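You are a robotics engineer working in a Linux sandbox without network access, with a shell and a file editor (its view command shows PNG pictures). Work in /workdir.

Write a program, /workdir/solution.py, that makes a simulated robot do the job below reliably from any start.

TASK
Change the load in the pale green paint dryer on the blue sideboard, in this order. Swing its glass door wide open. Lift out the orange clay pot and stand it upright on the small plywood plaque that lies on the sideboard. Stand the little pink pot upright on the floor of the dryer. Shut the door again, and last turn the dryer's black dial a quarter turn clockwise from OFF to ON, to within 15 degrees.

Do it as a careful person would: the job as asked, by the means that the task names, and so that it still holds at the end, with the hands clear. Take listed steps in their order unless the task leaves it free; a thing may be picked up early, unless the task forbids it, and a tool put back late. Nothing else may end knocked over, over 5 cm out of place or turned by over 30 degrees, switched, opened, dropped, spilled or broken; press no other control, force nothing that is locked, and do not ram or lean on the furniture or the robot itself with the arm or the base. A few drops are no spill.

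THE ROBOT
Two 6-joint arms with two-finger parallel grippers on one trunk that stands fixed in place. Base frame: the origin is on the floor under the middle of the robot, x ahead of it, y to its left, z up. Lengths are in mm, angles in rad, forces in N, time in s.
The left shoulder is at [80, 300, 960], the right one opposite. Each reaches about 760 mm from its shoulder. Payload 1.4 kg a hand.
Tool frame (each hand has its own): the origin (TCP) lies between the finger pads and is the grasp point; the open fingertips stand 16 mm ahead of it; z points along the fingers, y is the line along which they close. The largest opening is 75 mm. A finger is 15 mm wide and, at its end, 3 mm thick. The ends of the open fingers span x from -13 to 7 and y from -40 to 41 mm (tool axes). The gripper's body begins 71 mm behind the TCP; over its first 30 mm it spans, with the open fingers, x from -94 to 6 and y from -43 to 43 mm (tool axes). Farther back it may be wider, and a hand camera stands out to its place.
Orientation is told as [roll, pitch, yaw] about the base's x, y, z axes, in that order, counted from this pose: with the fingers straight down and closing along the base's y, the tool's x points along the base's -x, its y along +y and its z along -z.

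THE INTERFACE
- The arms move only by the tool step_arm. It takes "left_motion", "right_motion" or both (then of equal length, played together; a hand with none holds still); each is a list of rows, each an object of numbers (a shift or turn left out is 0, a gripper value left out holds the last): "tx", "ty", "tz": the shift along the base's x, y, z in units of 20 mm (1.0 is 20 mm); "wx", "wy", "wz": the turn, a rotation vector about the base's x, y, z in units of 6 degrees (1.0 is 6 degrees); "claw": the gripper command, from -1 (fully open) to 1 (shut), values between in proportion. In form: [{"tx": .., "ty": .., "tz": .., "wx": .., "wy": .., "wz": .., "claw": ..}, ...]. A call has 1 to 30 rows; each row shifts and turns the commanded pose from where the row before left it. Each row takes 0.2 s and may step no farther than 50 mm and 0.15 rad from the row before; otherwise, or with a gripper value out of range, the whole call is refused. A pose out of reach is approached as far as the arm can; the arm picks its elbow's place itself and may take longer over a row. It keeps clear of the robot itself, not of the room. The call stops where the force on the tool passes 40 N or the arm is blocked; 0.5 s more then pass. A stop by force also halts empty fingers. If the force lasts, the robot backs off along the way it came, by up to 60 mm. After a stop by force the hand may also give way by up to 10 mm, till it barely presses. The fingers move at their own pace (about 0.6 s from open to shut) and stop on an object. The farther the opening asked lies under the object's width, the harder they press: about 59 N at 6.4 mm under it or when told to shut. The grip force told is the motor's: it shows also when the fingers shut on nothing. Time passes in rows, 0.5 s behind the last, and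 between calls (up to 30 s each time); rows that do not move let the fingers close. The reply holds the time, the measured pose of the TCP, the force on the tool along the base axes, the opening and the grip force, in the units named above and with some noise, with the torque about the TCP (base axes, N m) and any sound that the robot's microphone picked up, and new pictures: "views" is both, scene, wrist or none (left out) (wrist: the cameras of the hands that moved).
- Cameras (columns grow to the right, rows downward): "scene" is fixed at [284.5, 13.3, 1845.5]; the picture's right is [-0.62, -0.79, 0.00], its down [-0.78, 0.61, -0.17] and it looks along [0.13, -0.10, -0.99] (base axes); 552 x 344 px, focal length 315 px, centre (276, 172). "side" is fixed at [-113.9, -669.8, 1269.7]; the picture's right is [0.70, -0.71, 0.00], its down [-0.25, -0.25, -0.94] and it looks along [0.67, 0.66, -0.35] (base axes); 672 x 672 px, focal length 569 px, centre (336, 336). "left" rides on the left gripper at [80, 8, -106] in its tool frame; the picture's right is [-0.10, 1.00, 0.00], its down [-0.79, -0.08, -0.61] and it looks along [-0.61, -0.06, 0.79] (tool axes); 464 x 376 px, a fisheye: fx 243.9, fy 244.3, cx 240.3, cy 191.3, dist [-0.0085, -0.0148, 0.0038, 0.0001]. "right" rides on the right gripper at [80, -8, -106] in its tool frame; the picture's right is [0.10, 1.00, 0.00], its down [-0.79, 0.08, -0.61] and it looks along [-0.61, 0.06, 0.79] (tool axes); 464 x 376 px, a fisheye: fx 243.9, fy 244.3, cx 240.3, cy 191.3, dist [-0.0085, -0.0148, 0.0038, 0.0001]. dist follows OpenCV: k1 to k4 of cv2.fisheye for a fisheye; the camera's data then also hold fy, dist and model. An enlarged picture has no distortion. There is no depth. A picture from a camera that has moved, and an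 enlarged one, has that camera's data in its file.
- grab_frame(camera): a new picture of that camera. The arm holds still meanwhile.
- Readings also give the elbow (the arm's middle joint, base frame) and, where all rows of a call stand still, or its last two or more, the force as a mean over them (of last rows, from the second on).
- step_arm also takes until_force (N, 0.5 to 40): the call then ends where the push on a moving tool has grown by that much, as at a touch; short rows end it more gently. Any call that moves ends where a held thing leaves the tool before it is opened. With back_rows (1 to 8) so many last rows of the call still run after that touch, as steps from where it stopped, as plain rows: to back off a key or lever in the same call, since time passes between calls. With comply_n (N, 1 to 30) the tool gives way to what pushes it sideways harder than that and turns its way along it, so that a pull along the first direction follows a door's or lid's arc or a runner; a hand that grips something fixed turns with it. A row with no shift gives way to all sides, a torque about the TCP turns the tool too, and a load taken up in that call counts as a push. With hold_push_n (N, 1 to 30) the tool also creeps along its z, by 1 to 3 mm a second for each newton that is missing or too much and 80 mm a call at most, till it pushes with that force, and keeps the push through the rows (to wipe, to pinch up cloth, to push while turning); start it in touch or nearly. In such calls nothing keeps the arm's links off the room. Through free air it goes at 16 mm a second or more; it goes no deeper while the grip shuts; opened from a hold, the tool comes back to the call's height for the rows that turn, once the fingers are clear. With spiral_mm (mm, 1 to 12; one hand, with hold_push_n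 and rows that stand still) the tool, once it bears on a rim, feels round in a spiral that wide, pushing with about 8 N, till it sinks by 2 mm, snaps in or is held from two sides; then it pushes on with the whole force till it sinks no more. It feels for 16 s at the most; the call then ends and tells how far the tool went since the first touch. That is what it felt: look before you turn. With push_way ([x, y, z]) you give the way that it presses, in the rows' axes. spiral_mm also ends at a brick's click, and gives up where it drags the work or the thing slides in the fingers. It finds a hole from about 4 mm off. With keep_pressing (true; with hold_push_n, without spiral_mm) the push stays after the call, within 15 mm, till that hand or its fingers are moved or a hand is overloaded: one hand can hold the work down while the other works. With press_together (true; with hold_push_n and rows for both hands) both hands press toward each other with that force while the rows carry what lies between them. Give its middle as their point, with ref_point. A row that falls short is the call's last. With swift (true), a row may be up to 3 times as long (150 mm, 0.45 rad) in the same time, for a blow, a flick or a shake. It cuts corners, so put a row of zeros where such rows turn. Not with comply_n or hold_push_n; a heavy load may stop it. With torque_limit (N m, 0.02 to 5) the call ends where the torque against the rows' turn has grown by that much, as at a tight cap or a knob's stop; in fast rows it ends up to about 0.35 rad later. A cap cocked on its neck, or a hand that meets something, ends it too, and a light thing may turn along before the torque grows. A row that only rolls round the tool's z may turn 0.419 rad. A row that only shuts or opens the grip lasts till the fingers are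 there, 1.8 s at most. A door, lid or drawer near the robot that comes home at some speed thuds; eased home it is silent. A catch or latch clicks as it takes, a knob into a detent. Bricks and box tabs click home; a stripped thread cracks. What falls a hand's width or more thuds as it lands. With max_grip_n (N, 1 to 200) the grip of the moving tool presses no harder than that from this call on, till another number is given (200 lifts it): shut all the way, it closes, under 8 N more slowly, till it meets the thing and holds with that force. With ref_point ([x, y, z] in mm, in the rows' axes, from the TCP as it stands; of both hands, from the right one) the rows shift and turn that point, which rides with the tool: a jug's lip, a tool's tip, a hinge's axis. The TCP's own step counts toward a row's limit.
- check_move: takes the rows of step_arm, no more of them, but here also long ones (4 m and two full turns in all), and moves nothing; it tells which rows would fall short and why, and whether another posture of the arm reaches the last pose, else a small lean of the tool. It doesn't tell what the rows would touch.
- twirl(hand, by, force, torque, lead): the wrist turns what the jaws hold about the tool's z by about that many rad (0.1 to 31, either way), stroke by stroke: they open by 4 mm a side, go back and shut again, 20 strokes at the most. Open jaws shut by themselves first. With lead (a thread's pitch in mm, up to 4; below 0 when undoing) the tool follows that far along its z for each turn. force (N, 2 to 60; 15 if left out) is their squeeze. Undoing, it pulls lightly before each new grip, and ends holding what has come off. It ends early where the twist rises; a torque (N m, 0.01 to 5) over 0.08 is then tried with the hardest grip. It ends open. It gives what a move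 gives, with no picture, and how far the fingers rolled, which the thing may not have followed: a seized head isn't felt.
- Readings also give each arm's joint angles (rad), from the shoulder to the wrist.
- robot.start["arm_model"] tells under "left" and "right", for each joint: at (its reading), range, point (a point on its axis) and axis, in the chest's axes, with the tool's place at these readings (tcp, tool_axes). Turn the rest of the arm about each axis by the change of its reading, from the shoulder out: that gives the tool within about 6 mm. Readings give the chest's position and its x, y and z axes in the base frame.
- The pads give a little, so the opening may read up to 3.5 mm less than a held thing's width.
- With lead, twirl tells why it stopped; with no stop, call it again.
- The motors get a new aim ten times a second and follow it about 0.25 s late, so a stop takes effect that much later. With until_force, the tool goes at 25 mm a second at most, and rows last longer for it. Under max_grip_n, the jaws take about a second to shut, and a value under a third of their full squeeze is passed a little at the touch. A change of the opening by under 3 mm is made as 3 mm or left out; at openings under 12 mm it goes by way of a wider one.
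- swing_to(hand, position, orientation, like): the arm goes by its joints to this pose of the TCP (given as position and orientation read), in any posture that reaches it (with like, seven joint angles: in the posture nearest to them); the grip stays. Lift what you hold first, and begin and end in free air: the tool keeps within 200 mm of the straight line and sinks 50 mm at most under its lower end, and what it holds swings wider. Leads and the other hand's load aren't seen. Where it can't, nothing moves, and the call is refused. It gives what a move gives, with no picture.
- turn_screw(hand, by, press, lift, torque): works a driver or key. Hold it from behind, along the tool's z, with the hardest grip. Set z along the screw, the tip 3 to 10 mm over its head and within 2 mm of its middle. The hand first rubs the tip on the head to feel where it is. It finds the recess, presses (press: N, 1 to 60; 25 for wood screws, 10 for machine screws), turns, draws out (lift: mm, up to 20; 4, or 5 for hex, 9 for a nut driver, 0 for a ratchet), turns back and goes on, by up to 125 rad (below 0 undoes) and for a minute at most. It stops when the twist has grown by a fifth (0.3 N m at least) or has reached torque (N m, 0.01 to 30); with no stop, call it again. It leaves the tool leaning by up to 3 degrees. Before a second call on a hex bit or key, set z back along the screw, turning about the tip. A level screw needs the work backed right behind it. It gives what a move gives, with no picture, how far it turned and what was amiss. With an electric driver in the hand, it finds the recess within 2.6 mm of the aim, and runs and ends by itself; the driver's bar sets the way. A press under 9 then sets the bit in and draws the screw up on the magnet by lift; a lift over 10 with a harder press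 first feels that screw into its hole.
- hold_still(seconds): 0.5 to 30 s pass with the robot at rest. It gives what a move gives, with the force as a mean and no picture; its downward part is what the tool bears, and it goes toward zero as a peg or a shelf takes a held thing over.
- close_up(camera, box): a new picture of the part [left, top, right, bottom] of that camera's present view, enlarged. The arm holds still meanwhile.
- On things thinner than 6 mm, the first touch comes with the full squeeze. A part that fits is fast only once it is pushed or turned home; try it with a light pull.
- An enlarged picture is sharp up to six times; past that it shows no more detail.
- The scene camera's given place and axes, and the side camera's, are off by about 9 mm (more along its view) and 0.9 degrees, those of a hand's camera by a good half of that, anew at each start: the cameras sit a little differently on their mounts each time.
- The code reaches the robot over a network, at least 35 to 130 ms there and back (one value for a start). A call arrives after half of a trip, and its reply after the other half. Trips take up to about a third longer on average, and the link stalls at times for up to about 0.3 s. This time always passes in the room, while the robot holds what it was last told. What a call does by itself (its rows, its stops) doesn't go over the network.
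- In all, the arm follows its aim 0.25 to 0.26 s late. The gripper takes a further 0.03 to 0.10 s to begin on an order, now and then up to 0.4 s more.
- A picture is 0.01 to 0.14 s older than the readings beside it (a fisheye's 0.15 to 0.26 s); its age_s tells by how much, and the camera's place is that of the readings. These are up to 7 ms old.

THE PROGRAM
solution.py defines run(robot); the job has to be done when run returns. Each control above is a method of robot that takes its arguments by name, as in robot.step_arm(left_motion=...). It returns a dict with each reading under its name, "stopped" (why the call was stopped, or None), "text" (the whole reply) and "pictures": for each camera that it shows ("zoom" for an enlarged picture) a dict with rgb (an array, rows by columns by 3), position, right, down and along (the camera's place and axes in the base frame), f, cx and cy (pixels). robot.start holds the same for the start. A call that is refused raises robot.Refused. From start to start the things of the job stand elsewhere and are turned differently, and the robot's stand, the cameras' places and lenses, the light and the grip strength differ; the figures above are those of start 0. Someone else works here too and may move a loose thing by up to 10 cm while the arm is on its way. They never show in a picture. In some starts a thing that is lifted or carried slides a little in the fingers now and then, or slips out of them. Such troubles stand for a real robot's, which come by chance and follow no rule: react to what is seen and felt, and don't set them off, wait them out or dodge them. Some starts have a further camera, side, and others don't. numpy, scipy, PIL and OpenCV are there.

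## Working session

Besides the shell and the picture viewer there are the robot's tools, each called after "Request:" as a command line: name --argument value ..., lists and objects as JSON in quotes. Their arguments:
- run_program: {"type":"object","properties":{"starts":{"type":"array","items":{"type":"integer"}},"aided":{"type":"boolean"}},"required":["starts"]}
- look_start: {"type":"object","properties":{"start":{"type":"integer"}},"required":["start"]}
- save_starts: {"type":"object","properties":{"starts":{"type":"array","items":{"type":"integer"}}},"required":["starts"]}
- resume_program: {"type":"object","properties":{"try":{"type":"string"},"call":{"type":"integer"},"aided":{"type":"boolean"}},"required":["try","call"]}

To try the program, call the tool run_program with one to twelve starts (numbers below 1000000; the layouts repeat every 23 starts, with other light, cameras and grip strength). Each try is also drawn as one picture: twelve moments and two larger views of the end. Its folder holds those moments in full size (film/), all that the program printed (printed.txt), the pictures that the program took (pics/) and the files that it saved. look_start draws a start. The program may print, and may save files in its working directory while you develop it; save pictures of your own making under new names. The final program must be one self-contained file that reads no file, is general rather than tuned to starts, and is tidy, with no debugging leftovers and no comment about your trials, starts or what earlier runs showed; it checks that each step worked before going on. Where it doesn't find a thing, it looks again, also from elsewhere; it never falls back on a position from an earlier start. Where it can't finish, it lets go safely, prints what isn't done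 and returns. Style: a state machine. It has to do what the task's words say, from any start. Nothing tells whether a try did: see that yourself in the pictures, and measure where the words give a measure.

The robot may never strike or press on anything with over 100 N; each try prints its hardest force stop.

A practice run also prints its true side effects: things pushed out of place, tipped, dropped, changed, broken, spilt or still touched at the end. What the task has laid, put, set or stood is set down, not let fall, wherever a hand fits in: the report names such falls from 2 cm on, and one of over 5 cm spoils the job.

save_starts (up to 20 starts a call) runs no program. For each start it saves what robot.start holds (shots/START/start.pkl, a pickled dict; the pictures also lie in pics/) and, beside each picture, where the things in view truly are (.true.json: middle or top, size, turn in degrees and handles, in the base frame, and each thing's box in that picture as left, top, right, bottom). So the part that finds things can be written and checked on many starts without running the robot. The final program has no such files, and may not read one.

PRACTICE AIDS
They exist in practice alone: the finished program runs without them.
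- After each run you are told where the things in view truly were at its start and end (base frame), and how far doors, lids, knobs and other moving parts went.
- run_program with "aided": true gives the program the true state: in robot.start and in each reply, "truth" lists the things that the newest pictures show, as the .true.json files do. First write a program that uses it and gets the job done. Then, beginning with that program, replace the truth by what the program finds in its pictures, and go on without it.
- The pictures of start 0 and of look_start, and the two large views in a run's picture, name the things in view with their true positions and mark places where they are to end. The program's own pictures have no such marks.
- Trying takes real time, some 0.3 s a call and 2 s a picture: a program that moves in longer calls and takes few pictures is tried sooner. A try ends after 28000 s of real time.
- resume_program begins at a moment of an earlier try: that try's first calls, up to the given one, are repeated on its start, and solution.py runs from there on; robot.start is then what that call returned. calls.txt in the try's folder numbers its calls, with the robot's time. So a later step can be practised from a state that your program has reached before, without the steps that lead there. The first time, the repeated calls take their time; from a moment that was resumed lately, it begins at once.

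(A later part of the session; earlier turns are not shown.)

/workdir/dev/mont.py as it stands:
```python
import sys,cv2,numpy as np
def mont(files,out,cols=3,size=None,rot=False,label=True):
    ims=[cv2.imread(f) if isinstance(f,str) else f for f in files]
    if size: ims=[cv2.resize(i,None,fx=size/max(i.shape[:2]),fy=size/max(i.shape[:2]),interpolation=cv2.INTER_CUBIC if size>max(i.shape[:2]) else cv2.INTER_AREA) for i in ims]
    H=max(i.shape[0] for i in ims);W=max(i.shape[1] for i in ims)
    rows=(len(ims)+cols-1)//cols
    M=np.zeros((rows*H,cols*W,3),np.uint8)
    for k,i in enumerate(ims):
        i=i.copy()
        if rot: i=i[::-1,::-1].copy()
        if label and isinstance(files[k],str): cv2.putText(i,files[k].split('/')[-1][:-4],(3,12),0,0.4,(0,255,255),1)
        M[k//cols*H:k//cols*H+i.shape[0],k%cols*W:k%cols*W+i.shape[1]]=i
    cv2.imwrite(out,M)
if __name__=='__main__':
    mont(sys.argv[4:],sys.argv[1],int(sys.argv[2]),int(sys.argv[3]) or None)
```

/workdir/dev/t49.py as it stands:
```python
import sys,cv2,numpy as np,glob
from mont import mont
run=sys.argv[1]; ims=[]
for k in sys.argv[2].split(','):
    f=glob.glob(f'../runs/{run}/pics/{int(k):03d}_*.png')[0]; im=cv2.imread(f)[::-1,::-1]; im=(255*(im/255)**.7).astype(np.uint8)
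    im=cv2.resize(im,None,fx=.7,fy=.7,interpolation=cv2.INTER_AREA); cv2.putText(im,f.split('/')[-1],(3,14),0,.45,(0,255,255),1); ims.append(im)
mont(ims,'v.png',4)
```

Request:
run_program --starts '[184,185,186,187,188,189,190,191,192,193,194,195]'

```text
start 184: the program ran to its end; ended at 255 s after 108 calls; force stops 0; side effects: none; picture: runs/043_start184/film.png
truly, at the start (base frame, mm): dryer door middle [632.0, 4.0, 906.0], turned to 0.0 degrees (shut 0.0, open 110.0); spare clay pot middle [690.0, 0.0, 848.0], turned 90.0 degrees; spare plaque middle [584.0, -412.0, 803.0], turned -54.0 degrees; painted mini pot middle [608.0, -244.0, 820.0], turned 17.0 degrees; dryer dial middle [631.0, -130.0, 880.0], turned to 0.0 degrees (shut 0.0, open 90.0)
truly, at the end (base frame, mm): dryer door middle [632.0, 4.0, 906.0], turned to 0.0 degrees (shut 0.0, open 110.0); spare clay pot middle [583.0, -411.0, 834.0], turned 78.0 degrees; spare plaque middle [584.0, -412.0, 803.0], turned -54.0 degrees; painted mini pot middle [679.0, -12.0, 840.0], turned 15.0 degrees; paint dryer top [710.0, 5.0, 820.0], turned 90.0 degrees; dryer dial middle [631.0, -130.0, 880.0], turned to 90.0 degrees (shut 0.0, open 90.0)
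truly, parts that move: dryer door turns from 0 (shut) to 110 (open) degrees: 0 at the start, 0 to 104.5 on the way, 0 at the end; dryer dial turns from 0 (shut) to 90 (open) degrees: 0 at the start, 0 to 90 on the way, 90 at the end; lamp start key slides from 0 (shut) to 3 (open) mm: -0 at the start, -0 to -0 on the way, -0 at the end; lamp tray slides from 0 (shut) to 115 (open) mm: 0 at the start, 0 to 0 on the way, 0 at the end; dryer fan turns from 0 (shut) to 360 (open) degrees: 0 at the start, 0 to 35236.9 on the way, 35236.9 at the end; left sideboard door turns from 0 (shut) to 108 (open) degrees: 0 at the start, 0 to 0 on the way, 0 at the end; top sideboard drawer slides from 0 (shut) to 348 (open) mm: 0 at the start, 0 to 0 on the way, 0 at the end; kitchen scale tare button slides from 0 (shut) to 2 (open) mm: -0 at the start, -0 to -0 on the way, -0 at the end
The job is done.

start 185: the program ran to its end; ended at 298 s after 123 calls; force stops 0; side effects: none; picture: runs/043_start185/film.png
truly, at the start (base frame, mm): dryer door middle [582.0, 104.0, 906.0], turned to 0.0 degrees (shut 0.0, open 110.0); spare clay pot middle [640.0, 100.0, 848.0], turned 90.0 degrees; spare plaque middle [549.0, -364.0, 803.0], turned 60.0 degrees; painted mini pot middle [583.0, -175.0, 820.0], turned -158.0 degrees; dryer dial middle [581.0, -30.0, 880.0], turned to 0.0 degrees (shut 0.0, open 90.0)
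truly, at the end (base frame, mm): dryer door middle [583.0, 103.0, 906.0], turned to 0.0 degrees (shut 0.0, open 110.0); spare clay pot middle [544.0, -366.0, 834.0], turned 63.0 degrees; spare plaque middle [549.0, -364.0, 803.0], turned 61.0 degrees; painted mini pot middle [631.0, 88.0, 840.0], turned -152.0 degrees; paint dryer top [661.0, 105.0, 820.0], turned 90.0 degrees; dryer dial middle [582.0, -30.0, 880.0], turned to 90.0 degrees (shut 0.0, open 90.0); lamp start key middle [680.0, -380.0, 902.0], slid to -0.0 (shut 0.0, open 3.0); lamp tray middle [677.0, -330.0, 821.0], slid to 0.0 (shut 0.0, open 115.0)
truly, parts that move: dryer door turns from 0 (shut) to 110 (open) degrees: 0 at the start, 0 to 105 on the way, 0 at the end; dryer dial turns from 0 (shut) to 90 (open) degrees: 0 at the start, 0 to 90 on the way, 90 at the end; lamp start key slides from 0 (shut) to 3 (open) mm: -0 at the start, -0 to -0 on the way, -0 at the end; lamp tray slides from 0 (shut) to 115 (open) mm: 0 at the start, 0 to 0 on the way, 0 at the end; dryer fan turns from 0 (shut) to 360 (open) degrees: 0 at the start, -0.1 to 36256.6 on the way, 36256.6 at the end; left sideboard door turns from 0 (shut) to 108 (open) degrees: 0 at the start, 0 to 0 on the way, 0 at the end; top sideboard drawer slides from 0 (shut) to 348 (open) mm: 0 at the start, 0 to 0 on the way, 0 at the end; dial turns from 0 (shut) to 355 (open) degrees: 0 at the start, 0 to 0 on the way, 0 at the end
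The job is done.

start 186: the program ran to its end; ended at 348 s after 148 calls; force stops 0; side effects: none; picture: runs/043_start186/film.png
truly, at the start (base frame, mm): dryer door middle [632.0, 104.0, 906.0], turned to 0.0 degrees (shut 0.0, open 110.0); spare clay pot middle [690.0, 100.0, 848.0], turned 90.0 degrees; spare plaque middle [592.0, -402.0, 803.0], turned 117.0 degrees; painted mini pot middle [715.0, -142.0, 820.0], turned -127.0 degrees; dryer dial middle [631.0, -30.0, 880.0], turned to 0.0 degrees (shut 0.0, open 90.0)
truly, at the end (base frame, mm): dryer door middle [632.0, 103.0, 906.0], turned to 0.0 degrees (shut 0.0, open 110.0); spare clay pot middle [590.0, -402.0, 834.0], turned 22.0 degrees; spare plaque middle [592.0, -402.0, 803.0], turned 117.0 degrees; painted mini pot middle [682.0, 87.0, 840.0], turned -88.0 degrees; dryer dial middle [631.0, -30.0, 880.0], turned to 90.0 degrees (shut 0.0, open 90.0)
truly, parts that move: dryer door turns from 0 (shut) to 110 (open) degrees: 0 at the start, 0 to 104.5 on the way, 0 at the end; dryer dial turns from 0 (shut) to 90 (open) degrees: 0 at the start, 0 to 90 on the way, 90 at the end; lamp start key slides from 0 (shut) to 3 (open) mm: -0 at the start, -0 to -0 on the way, -0 at the end; lamp tray slides from 0 (shut) to 115 (open) mm: 0 at the start, 0 to 0 on the way, 0 at the end; dryer fan turns from 0 (shut) to 360 (open) degrees: 0 at the start, 0 to 35326.9 on the way, 35326.9 at the end; left sideboard door turns from 0 (shut) to 108 (open) degrees: 0 at the start, 0 to 0 on the way, 0 at the end; top sideboard drawer slides from 0 (shut) to 348 (open) mm: 0 at the start, 0 to 0 on the way, 0 at the end; kitchen scale tare button slides from 0 (shut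) to 2 (open) mm: -0 at the start, -0 to -0 on the way, -0 at the end
The job is done.

start 187: the program ran to its end; ended at 265 s after 109 calls; force stops 0; side effects: none; picture: runs/043_start187/film.png
truly, at the start (base frame, mm): dryer door middle [632.0, 4.0, 906.0], turned to 0.0 degrees (shut 0.0, open 110.0); spare clay pot middle [690.0, 0.0, 848.0], turned 90.0 degrees; spare plaque middle [584.0, -488.0, 803.0], turned 13.0 degrees; painted mini pot middle [628.0, -282.0, 820.0], turned 143.0 degrees; paint dryer top [710.0, 5.0, 820.0], turned 90.0 degrees; dryer dial middle [631.0, -130.0, 880.0], turned to 0.0 degrees (shut 0.0, open 90.0)
truly, at the end (base frame, mm): dryer door middle [632.0, 3.0, 906.0], turned to 0.0 degrees (shut 0.0, open 110.0); spare clay pot middle [578.0, -487.0, 834.0], turned 65.0 degrees; spare plaque middle [584.0, -488.0, 803.0], turned 13.0 degrees; painted mini pot middle [677.0, -14.0, 840.0], turned 145.0 degrees; paint dryer top [710.0, 5.0, 820.0], turned 90.0 degrees; dryer dial middle [631.0, -130.0, 880.0], turned to 90.0 degrees (shut 0.0, open 90.0)
truly, parts that move: dryer door turns from 0 (shut) to 110 (open) degrees: 0 at the start, 0 to 105.7 on the way, 0 at the end; dryer dial turns from 0 (shut) to 90 (open) degrees: 0 at the start, 0 to 90 on the way, 90 at the end; lamp start key slides from 0 (shut) to 3 (open) mm: -0 at the start, -0 to -0 on the way, -0 at the end; lamp tray slides from 0 (shut) to 115 (open) mm: 0 at the start, 0 to 0 on the way, 0 at the end; dryer fan turns from 0 (shut) to 360 (open) degrees: 0 at the start, 0 to 35626.8 on the way, 35626.8 at the end; left sideboard door turns from 0 (shut) to 108 (open) degrees: 0 at the start, 0 to 0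 on the way, 0 at the end; top sideboard drawer slides from 0 (shut) to 348 (open) mm: 0 at the start, 0 to 0 on the way, 0 at the end; kitchen scale tare button slides from 0 (shut) to 2 (open) mm: -0 at the start, -0 to -0 on the way, -0 at the end
The job is done.

start 188: the program ran to its end; ended at 252 s after 110 calls; force stops 0; side effects: none; picture: runs/043_start188/film.png
truly, at the start (base frame, mm): dryer door middle [632.0, 4.0, 906.0], turned to 0.0 degrees (shut 0.0, open 110.0); spare clay pot middle [690.0, 0.0, 848.0], turned 90.0 degrees; spare plaque middle [617.0, -436.0, 803.0], turned 60.0 degrees; painted mini pot middle [617.0, -229.0, 820.0], turned 70.0 degrees; paint dryer top [710.0, 5.0, 820.0], turned 90.0 degrees; dryer dial middle [631.0, -130.0, 880.0], turned to 0.0 degrees (shut 0.0, open 90.0)
truly, at the end (base frame, mm): dryer door middle [633.0, 4.0, 906.0], turned to 0.0 degrees (shut 0.0, open 110.0); spare clay pot middle [613.0, -438.0, 834.0], turned 75.0 degrees; spare plaque middle [617.0, -436.0, 803.0], turned 60.0 degrees; painted mini pot middle [678.0, 6.0, 840.0], turned 64.0 degrees; paint dryer top [710.0, 5.0, 820.0], turned 90.0 degrees; dryer dial middle [632.0, -130.0, 880.0], turned to 90.0 degrees (shut 0.0, open 90.0)
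truly, parts that move: dryer door turns from 0 (shut) to 110 (open) degrees: 0 at the start, 0 to 104.7 on the way, 0 at the end; dryer dial turns from 0 (shut) to 90 (open) degrees: 0 at the start, 0 to 90 on the way, 90 at the end; lamp start key slides from 0 (shut) to 3 (open) mm: -0 at the start, -0 to -0 on the way, -0 at the end; lamp tray slides from 0 (shut) to 115 (open) mm: 0 at the start, 0 to 0 on the way, 0 at the end; dryer fan turns from 0 (shut) to 360 (open) degrees: 0 at the start, 0 to 35027 on the way, 35027 at the end; left sideboard door turns from 0 (shut) to 108 (open) degrees: 0 at the start, 0 to 0 on the way, 0 at the end; top sideboard drawer slides from 0 (shut) to 348 (open) mm: 0 at the start, 0 to 0 on the way, 0 at the end; kitchen scale tare button slides from 0 (shut) to 2 (open) mm: -0 at the start, -0 to -0 on the way, -0 at the end
Trouble: the orange pot does not stand where it left the hand
The job is done.

start 189: the program ran to its end; ended at 333 s after 143 calls; force stops 0; side effects: none; picture: runs/043_start189/film.png
truly, at the start (base frame, mm): dryer door middle [632.0, 54.0, 906.0], turned to 0.0 degrees (shut 0.0, open 110.0); spare clay pot middle [690.0, 50.0, 848.0], turned 90.0 degrees; spare plaque middle [608.0, -329.0, 803.0], turned 101.0 degrees; painted mini pot middle [731.0, -181.0, 820.0], turned -154.0 degrees; paint dryer top [710.0, 55.0, 820.0], turned 90.0 degrees; dryer dial middle [631.0, -80.0, 880.0], turned to 0.0 degrees (shut 0.0, open 90.0)
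truly, at the end (base frame, mm): dryer door middle [632.0, 54.0, 906.0], turned to 0.0 degrees (shut 0.0, open 110.0); spare clay pot middle [605.0, -331.0, 834.0], turned 33.0 degrees; spare plaque middle [608.0, -329.0, 803.0], turned 101.0 degrees; painted mini pot middle [680.0, 56.0, 840.0], turned -98.0 degrees; paint dryer top [710.0, 55.0, 820.0], turned 90.0 degrees; dryer dial middle [631.0, -80.0, 880.0], turned to 90.0 degrees (shut 0.0, open 90.0)
truly, parts that move: dryer door turns from 0 (shut) to 110 (open) degrees: 0 at the start, 0 to 106.3 on the way, 0 at the end; dryer dial turns from 0 (shut) to 90 (open) degrees: 0 at the start, 0 to 90 on the way, 90 at the end; lamp start key slides from 0 (shut) to 3 (open) mm: -0 at the start, -0 to -0 on the way, -0 at the end; lamp tray slides from 0 (shut) to 115 (open) mm: 0 at the start, 0 to 0 on the way, 0 at the end; dryer fan turns from 0 (shut) to 360 (open) degrees: 0 at the start, 0 to 35027 on the way, 35027 at the end; left sideboard door turns from 0 (shut) to 108 (open) degrees: 0 at the start, 0 to 0 on the way, 0 at the end; top sideboard drawer slides from 0 (shut) to 348 (open) mm: 0 at the start, 0 to 0 on the way, 0 at the end; kitchen scale tare button slides from 0 (shut) to 2 (open) mm: -0 at the start, -0 to -0 on the way, -0 at the end
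The job is done.

start 190: the program ran to its end; ended at 335 s after 148 calls; force stops 0; side effects: none; picture: runs/043_start190/film.png
truly, at the start (base frame, mm): dryer door middle [632.0, 54.0, 906.0], turned to 0.0 degrees (shut 0.0, open 110.0); spare clay pot middle [690.0, 50.0, 848.0], turned 90.0 degrees; spare plaque middle [617.0, -381.0, 803.0], turned -38.0 degrees; painted mini pot middle [675.0, -198.0, 820.0], turned 9.0 degrees; paint dryer top [710.0, 55.0, 820.0], turned 90.0 degrees; dryer dial middle [631.0, -80.0, 880.0], turned to 0.0 degrees (shut 0.0, open 90.0)
truly, at the end (base frame, mm): dryer door middle [632.0, 53.0, 906.0], turned to 0.0 degrees (shut 0.0, open 110.0); spare clay pot middle [612.0, -381.0, 834.0], turned 34.0 degrees; spare plaque middle [617.0, -381.0, 803.0], turned -38.0 degrees; painted mini pot middle [685.0, 59.0, 840.0], turned 58.0 degrees; paint dryer top [710.0, 55.0, 820.0], turned 90.0 degrees; dryer dial middle [631.0, -80.0, 880.0], turned to 90.0 degrees (shut 0.0, open 90.0)
truly, parts that move: dryer door turns from 0 (shut) to 110 (open) degrees: 0 at the start, 0 to 104.5 on the way, 0 at the end; dryer dial turns from 0 (shut) to 90 (open) degrees: 0 at the start, 0 to 90 on the way, 90 at the end; lamp start key slides from 0 (shut) to 3 (open) mm: -0 at the start, -0 to -0 on the way, -0 at the end; lamp tray slides from 0 (shut) to 115 (open) mm: 0 at the start, 0 to 0 on the way, 0 at the end; dryer fan turns from 0 (shut) to 360 (open) degrees: 0 at the start, 0 to 34847 on the way, 34847 at the end; left sideboard door turns from 0 (shut) to 108 (open) degrees: 0 at the start, 0 to 0 on the way, 0 at the end; top sideboard drawer slides from 0 (shut) to 348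 (open) mm: 0 at the start, 0 to 0 on the way, 0 at the end; dial turns from 0 (shut) to 355 (open) degrees: 0 at the start, 0 to 0 on the way, 0 at the end
The job is done.

start 191: the program ran to its end; ended at 254 s after 106 calls; force stops 0; side effects: none; picture: runs/043_start191/film.png
truly, at the start (base frame, mm): dryer door middle [632.0, 54.0, 906.0], turned to 0.0 degrees (shut 0.0, open 110.0); spare clay pot middle [690.0, 50.0, 848.0], turned 90.0 degrees; spare plaque middle [574.0, -340.0, 803.0], turned 102.0 degrees; painted mini pot middle [572.0, -230.0, 820.0], turned 29.0 degrees; paint dryer top [710.0, 55.0, 820.0], turned 90.0 degrees; dryer dial middle [631.0, -80.0, 880.0], turned to 0.0 degrees (shut 0.0, open 90.0)
truly, at the end (base frame, mm): dryer door middle [632.0, 54.0, 906.0], turned to 0.0 degrees (shut 0.0, open 110.0); spare clay pot middle [575.0, -342.0, 834.0], turned 70.0 degrees; spare plaque middle [574.0, -340.0, 803.0], turned 102.0 degrees; painted mini pot middle [677.0, 39.0, 840.0], turned 35.0 degrees; paint dryer top [710.0, 55.0, 820.0], turned 90.0 degrees; dryer dial middle [631.0, -80.0, 880.0], turned to 90.0 degrees (shut 0.0, open 90.0)
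truly, parts that move: dryer door turns from 0 (shut) to 110 (open) degrees: 0 at the start, 0 to 105.9 on the way, 0 at the end; dryer dial turns from 0 (shut) to 90 (open) degrees: 0 at the start, 0 to 90 on the way, 90 at the end; lamp start key slides from 0 (shut) to 3 (open) mm: -0 at the start, -0 to -0 on the way, -0 at the end; lamp tray slides from 0 (shut) to 115 (open) mm: 0 at the start, 0 to 0 on the way, 0 at the end; dryer fan turns from 0 (shut) to 360 (open) degrees: 0 at the start, 0 to 35176.9 on the way, 35176.9 at the end; left sideboard door turns from 0 (shut) to 108 (open) degrees: 0 at the start, 0 to 0 on the way, 0 at the end; top sideboard drawer slides from 0 (shut) to 348 (open) mm: 0 at the start, 0 to 0 on the way, 0 at the end; kitchen scale tare button slides from 0 (shut) to 2 (open) mm: -0 at the start, -0 to -0 on the way, -0 at the end
The job is done.

start 192: the program ran to its end; ended at 350 s after 143 calls; force stops 0; side effects: none; picture: runs/043_start192/film.png
truly, at the start (base frame, mm): dryer door middle [632.0, 54.0, 906.0], turned to 0.0 degrees (shut 0.0, open 110.0); spare clay pot middle [690.0, 50.0, 848.0], turned 90.0 degrees; spare plaque middle [573.0, -440.0, 803.0], turned 9.0 degrees; painted mini pot middle [677.0, -195.0, 820.0], turned 173.0 degrees; paint dryer top [710.0, 55.0, 820.0], turned 90.0 degrees; dryer dial middle [631.0, -80.0, 880.0], turned to 0.0 degrees (shut 0.0, open 90.0)
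truly, at the end (base frame, mm): dryer door middle [632.0, 54.0, 906.0], turned to 0.0 degrees (shut 0.0, open 110.0); spare clay pot middle [569.0, -438.0, 834.0], turned 27.0 degrees; spare plaque middle [573.0, -440.0, 803.0], turned 9.0 degrees; painted mini pot middle [680.0, 55.0, 840.0], turned -139.0 degrees; paint dryer top [710.0, 55.0, 820.0], turned 90.0 degrees; dryer dial middle [631.0, -80.0, 880.0], turned to 90.0 degrees (shut 0.0, open 90.0)
truly, parts that move: dryer door turns from 0 (shut) to 110 (open) degrees: 0 at the start, 0 to 104.6 on the way, 0 at the end; dryer dial turns from 0 (shut) to 90 (open) degrees: 0 at the start, 0 to 90 on the way, 90 at the end; lamp start key slides from 0 (shut) to 3 (open) mm: -0 at the start, -0 to -0 on the way, -0 at the end; lamp tray slides from 0 (shut) to 115 (open) mm: 0 at the start, 0 to 0 on the way, 0 at the end; dryer fan turns from 0 (shut) to 360 (open) degrees: 0 at the start, 0 to 36196.7 on the way, 36196.7 at the end; left sideboard door turns from 0 (shut) to 108 (open) degrees: 0 at the start, 0 to 0 on the way, 0 at the end; top sideboard drawer slides from 0 (shut) to 348 (open) mm: 0 at the start, 0 to 0 on the way, 0 at the end; kitchen scale tare button slides from 0 (shut) to 2 (open) mm: -0 at the start, -0 to -0 on the way, -0 at the end
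The job is done.

start 193: the program ran to its end; ended at 257 s after 109 calls; force stops 0; side effects: none; picture: runs/043_start193/film.png
truly, at the start (base frame, mm): dryer door middle [582.0, 104.0, 906.0], turned to 0.0 degrees (shut 0.0, open 110.0); spare clay pot middle [640.0, 100.0, 848.0], turned 90.0 degrees; spare plaque middle [526.0, -357.0, 803.0], turned -160.0 degrees; painted mini pot middle [523.0, -161.0, 820.0], turned 79.0 degrees; dryer dial middle [581.0, -30.0, 880.0], turned to 0.0 degrees (shut 0.0, open 90.0)
truly, at the end (base frame, mm): dryer door middle [582.0, 103.0, 906.0], turned to 0.0 degrees (shut 0.0, open 110.0); spare clay pot middle [527.0, -354.0, 834.0], turned 70.0 degrees; spare plaque middle [526.0, -357.0, 803.0], turned -159.0 degrees; painted mini pot middle [629.0, 105.0, 840.0], turned 120.0 degrees; paint dryer top [660.0, 105.0, 820.0], turned 90.0 degrees; dryer dial middle [581.0, -30.0, 880.0], turned to 90.0 degrees (shut 0.0, open 90.0); lamp start key middle [680.0, -380.0, 902.0], slid to -0.0 (shut 0.0, open 3.0); lamp tray middle [677.0, -330.0, 821.0], slid to 0.0 (shut 0.0, open 115.0)
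truly, parts that move: dryer door turns from 0 (shut) to 110 (open) degrees: 0 at the start, 0 to 104.2 on the way, 0 at the end; dryer dial turns from 0 (shut) to 90 (open) degrees: 0 at the start, 0 to 90 on the way, 90 at the end; lamp start key slides from 0 (shut) to 3 (open) mm: -0 at the start, -0 to -0 on the way, -0 at the end; lamp tray slides from 0 (shut) to 115 (open) mm: 0 at the start, 0 to 0 on the way, 0 at the end; dryer fan turns from 0 (shut) to 360 (open) degrees: 0 at the start, 0 to 35596.9 on the way, 35596.9 at the end; left sideboard door turns from 0 (shut) to 108 (open) degrees: 0 at the start, 0 to 0 on the way, 0 at the end; top sideboard drawer slides from 0 (shut) to 348 (open) mm: 0 at the start, 0 to 0 on the way, 0 at the end; kitchen scale tare button slides from 0 (shut) to 2 (open) mm: -0 at the start, -0 to -0 on the way, -0 at the end
The job is done.

start 194: the program ran to its end; ended at 285 s after 119 calls; force stops 0; side effects: none; picture: runs/043_start194/film.png
truly, at the start (base frame, mm): dryer door middle [632.0, 54.0, 906.0], turned to 0.0 degrees (shut 0.0, open 110.0); spare clay pot middle [690.0, 50.0, 848.0], turned 90.0 degrees; spare plaque middle [605.0, -323.0, 803.0], turned 76.0 degrees; painted mini pot middle [573.0, -229.0, 820.0], turned -92.0 degrees; paint dryer top [710.0, 55.0, 820.0], turned 90.0 degrees; dryer dial middle [631.0, -80.0, 880.0], turned to 0.0 degrees (shut 0.0, open 90.0)
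truly, at the end (base frame, mm): dryer door middle [632.0, 54.0, 906.0], turned to 0.0 degrees (shut 0.0, open 110.0); spare clay pot middle [606.0, -327.0, 834.0], turned 34.0 degrees; spare plaque middle [605.0, -323.0, 803.0], turned 76.0 degrees; painted mini pot middle [680.0, 38.0, 840.0], turned -91.0 degrees; paint dryer top [710.0, 55.0, 820.0], turned 90.0 degrees; dryer dial middle [631.0, -80.0, 880.0], turned to 90.0 degrees (shut 0.0, open 90.0)
truly, parts that move: dryer door turns from 0 (shut) to 110 (open) degrees: 0 at the start, 0 to 105.7 on the way, 0 at the end; dryer dial turns from 0 (shut) to 90 (open) degrees: 0 at the start, 0 to 90 on the way, 90 at the end; lamp start key slides from 0 (shut) to 3 (open) mm: -0 at the start, -0 to -0 on the way, -0 at the end; lamp tray slides from 0 (shut) to 115 (open) mm: 0 at the start, 0 to 0 on the way, 0 at the end; dryer fan turns from 0 (shut) to 360 (open) degrees: 0 at the start, 0 to 35476.9 on the way, 35476.9 at the end; left sideboard door turns from 0 (shut) to 108 (open) degrees: 0 at the start, 0 to 0 on the way, 0 at the end; top sideboard drawer slides from 0 (shut) to 348 (open) mm: 0 at the start, 0 to 0 on the way, 0 at the end; kitchen scale tare button slides from 0 (shut) to 2 (open) mm: -0 at the start, -0 to -0 on the way, -0 at the end
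The job is done.

start 195: the program ran to its end; ended at 295 s after 126 calls; force stops 0; side effects: none; picture: runs/043_start195/film.png
truly, at the start (base frame, mm): dryer door middle [582.0, 104.0, 906.0], turned to 0.0 degrees (shut 0.0, open 110.0); spare clay pot middle [640.0, 100.0, 848.0], turned 90.0 degrees; spare plaque middle [527.0, -233.0, 803.0], turned -165.0 degrees; painted mini pot middle [615.0, -117.0, 820.0], turned -87.0 degrees; dryer dial middle [581.0, -30.0, 880.0], turned to 0.0 degrees (shut 0.0, open 90.0); lamp tray middle [677.0, -330.0, 821.0], slid to 0.0 (shut 0.0, open 115.0); lamp start key middle [680.0, -380.0, 902.0], slid to -0.0 (shut 0.0, open 3.0); UV resin lamp middle [710.0, -330.0, 850.0], turned -90.0 degrees; top sideboard drawer middle [648.0, -450.0, 628.0], slid to 0.0 (shut 0.0, open 348.0); kitchen scale middle [620.0, -620.0, 809.0], turned -90.0 degrees; paint dryer middle [675.0, 74.0, 902.0], turned -90.0 degrees; kitchen scale tare button middle [534.0, -675.0, 819.0], slid to -0.0 (shut 0.0, open 2.0); dryer fan middle [753.0, 105.0, 910.0], turned to 0.0 degrees (shut 0.0, open 360.0)
truly, at the end (base frame, mm): dryer door middle [582.0, 103.0, 906.0], turned to 0.0 degrees (shut 0.0, open 110.0); spare clay pot middle [526.0, -230.0, 834.0], turned 30.0 degrees; spare plaque middle [527.0, -233.0, 803.0], turned -165.0 degrees; painted mini pot middle [625.0, 104.0, 840.0], turned -104.0 degrees; paint dryer top [660.0, 105.0, 820.0], turned 90.0 degrees; dryer dial middle [581.0, -30.0, 880.0], turned to 90.0 degrees (shut 0.0, open 90.0); lamp start key middle [680.0, -380.0, 902.0], slid to -0.0 (shut 0.0, open 3.0); lamp tray middle [677.0, -330.0, 821.0], slid to 0.0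 (shut 0.0, open 115.0)
truly, parts that move: dryer door turns from 0 (shut) to 110 (open) degrees: 0 at the start, 0 to 105.7 on the way, 0 at the end; dryer dial turns from 0 (shut) to 90 (open) degrees: 0 at the start, 0 to 90 on the way, 90 at the end; lamp tray slides from 0 (shut) to 115 (open) mm: 0 at the start, 0 to 0 on the way, 0 at the end; lamp start key slides from 0 (shut) to 3 (open) mm: -0 at the start, -0 to -0 on the way, -0 at the end; top sideboard drawer slides from 0 (shut) to 348 (open) mm: 0 at the start, 0 to 0 on the way, 0 at the end; kitchen scale tare button slides from 0 (shut) to 2 (open) mm: -0 at the start, -0 to -0 on the way, -0 at the end; dryer fan turns from 0 (shut) to 360 (open) degrees: 0 at the start, 0 to 37096.4 on the way, 37096.4 at the end; left sideboard door turns from 0 (shut) to 108 (open) degrees: 0 at the start, 0 to 0 on the way, 0 at the end
The job is done.
```

```bash
cd /workdir; ls runs/043_start188 runs/043_start188/pics | head -80; cut -c1-150 runs/043_start188/calls.txt | sed -n 1,75p
```

```text
runs/043_start188:
calls.txt
film
film.png
pics
printed.txt
solution.py

runs/043_start188/pics:
000_left.json
000_left.png
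000_right.json
000_right.png
000_scene.json
000_scene.png
000_side.json
000_side.png
002_left.json
002_left.png
005_right.json
005_right.png
009_right.json
009_right.png
014_left.json
014_left.png
016_left.json
016_left.png
027_left.json
027_left.png
032_left.json
032_left.png
037_right.json
037_right.png
039_right.json
039_right.png
048_right.json
048_right.png
051_right.json
051_right.png
053_right.json
053_right.png
056_right.json
056_right.png
059_right.json
059_right.png
062_right.json
062_right.png
064_right.json
064_right.png
069_right.json
069_right.png
072_right.json
072_right.png
076_right.json
076_right.png
078_right.json
078_right.png
084_right.json
084_right.png
087_right.json
087_right.png
089_right.json
089_right.png
092_right.json
092_right.png
096_right.json
096_right.png
100_right.json
100_right.png
105_left.json
105_left.png
107_left.json
107_left.png
118_left.json
118_left.png
123_right.json
123_right.png
127_right.json
127_right.png
138_right.json
1 3.6 s step_arm
2 4.3 s step_arm
3 8.3 s step_arm
4 9.0 s step_arm
5 11.3 s step_arm
6 13.9 s step_arm
7 14.7 s step_arm
8 18.1 s step_arm
9 23.0 s step_arm
10 24.5 s step_arm
11 25.3 s step_arm
12 27.4 s step_arm
13 28.1 s step_arm
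14 30.1 s step_arm
15 34.0 s step_arm
16 40.6 s step_arm
17 43.8 s step_arm
18 45.5 s step_arm
19 47.5 s step_arm
20 48.2 s step_arm
21 55.1 s step_arm
22 55.9 s step_arm
23 57.4 s step_arm
24 58.2 s step_arm
25 66.3 s step_arm
26 71.5 s step_arm
27 72.2 s step_arm
28 74.7 s step_arm
29 75.4 s step_arm
30 77.7 s step_arm
31 80.1 s step_arm
32 81.2 s step_arm
33 82.4 s step_arm
34 83.5 s step_arm
35 84.7 s step_arm
36 85.4 s step_arm
37 89.8 s step_arm
38 90.6 s step_arm
39 94.7 s step_arm
40 95.5 s step_arm
41 100.3 s step_arm
42 101.0 s step_arm
43 104.2 s step_arm
44 104.9 s step_arm
45 106.7 s step_arm
46 107.5 s step_arm
47 110.2 s step_arm
48 111.0 s step_arm
49 113.4 s step_arm
50 115.0 s step_arm
51 118.2 s step_arm
52 118.9 s step_arm
53 121.8 s step_arm
54 122.6 s step_arm
55 128.3 s step_arm
56 130.5 s step_arm
57 131.3 s step_arm
58 133.7 s step_arm
59 134.4 s step_arm
60 136.7 s step_arm
61 137.6 s step_arm
62 140.4 s step_arm
63 141.6 s step_arm
64 142.3 s step_arm
65 146.6 s step_arm
66 147.4 s step_arm
67 151.8 s step_arm
68 152.5 s step_arm
69 155.0 s step_arm
70 155.7 s step_arm
71 158.0 s step_arm
72 159.5 s step_arm
73 162.7 s step_arm
74 163.4 s step_arm
75 169.1 s step_arm
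```

View /workdir/runs/043_start188/film.png

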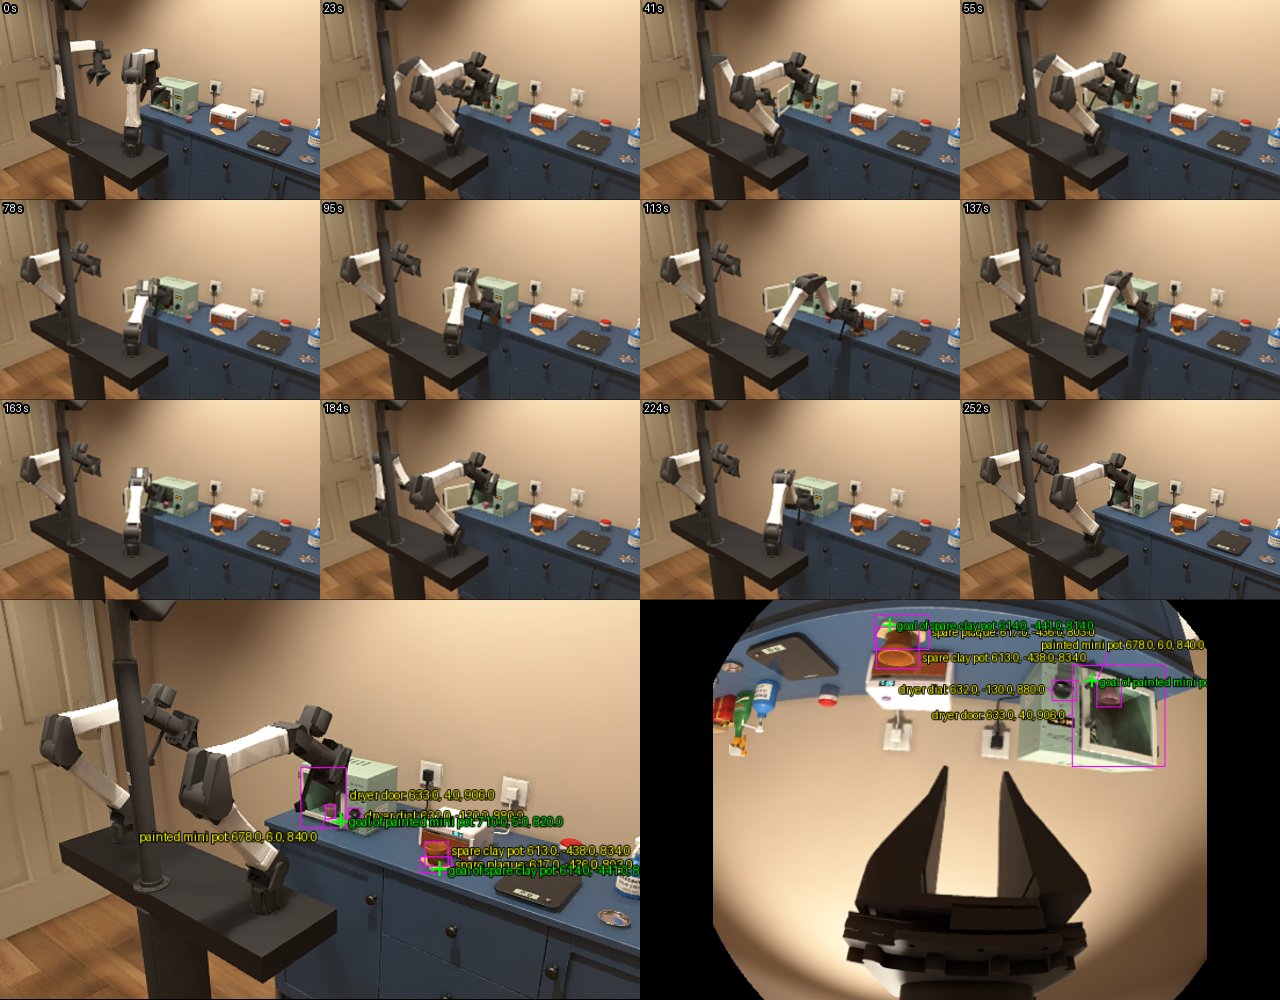

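```bash
cd /workdir/dev; python t49.py 043_start188 51,53,56,59,62,64,69,72
```

```text
(no output)
```

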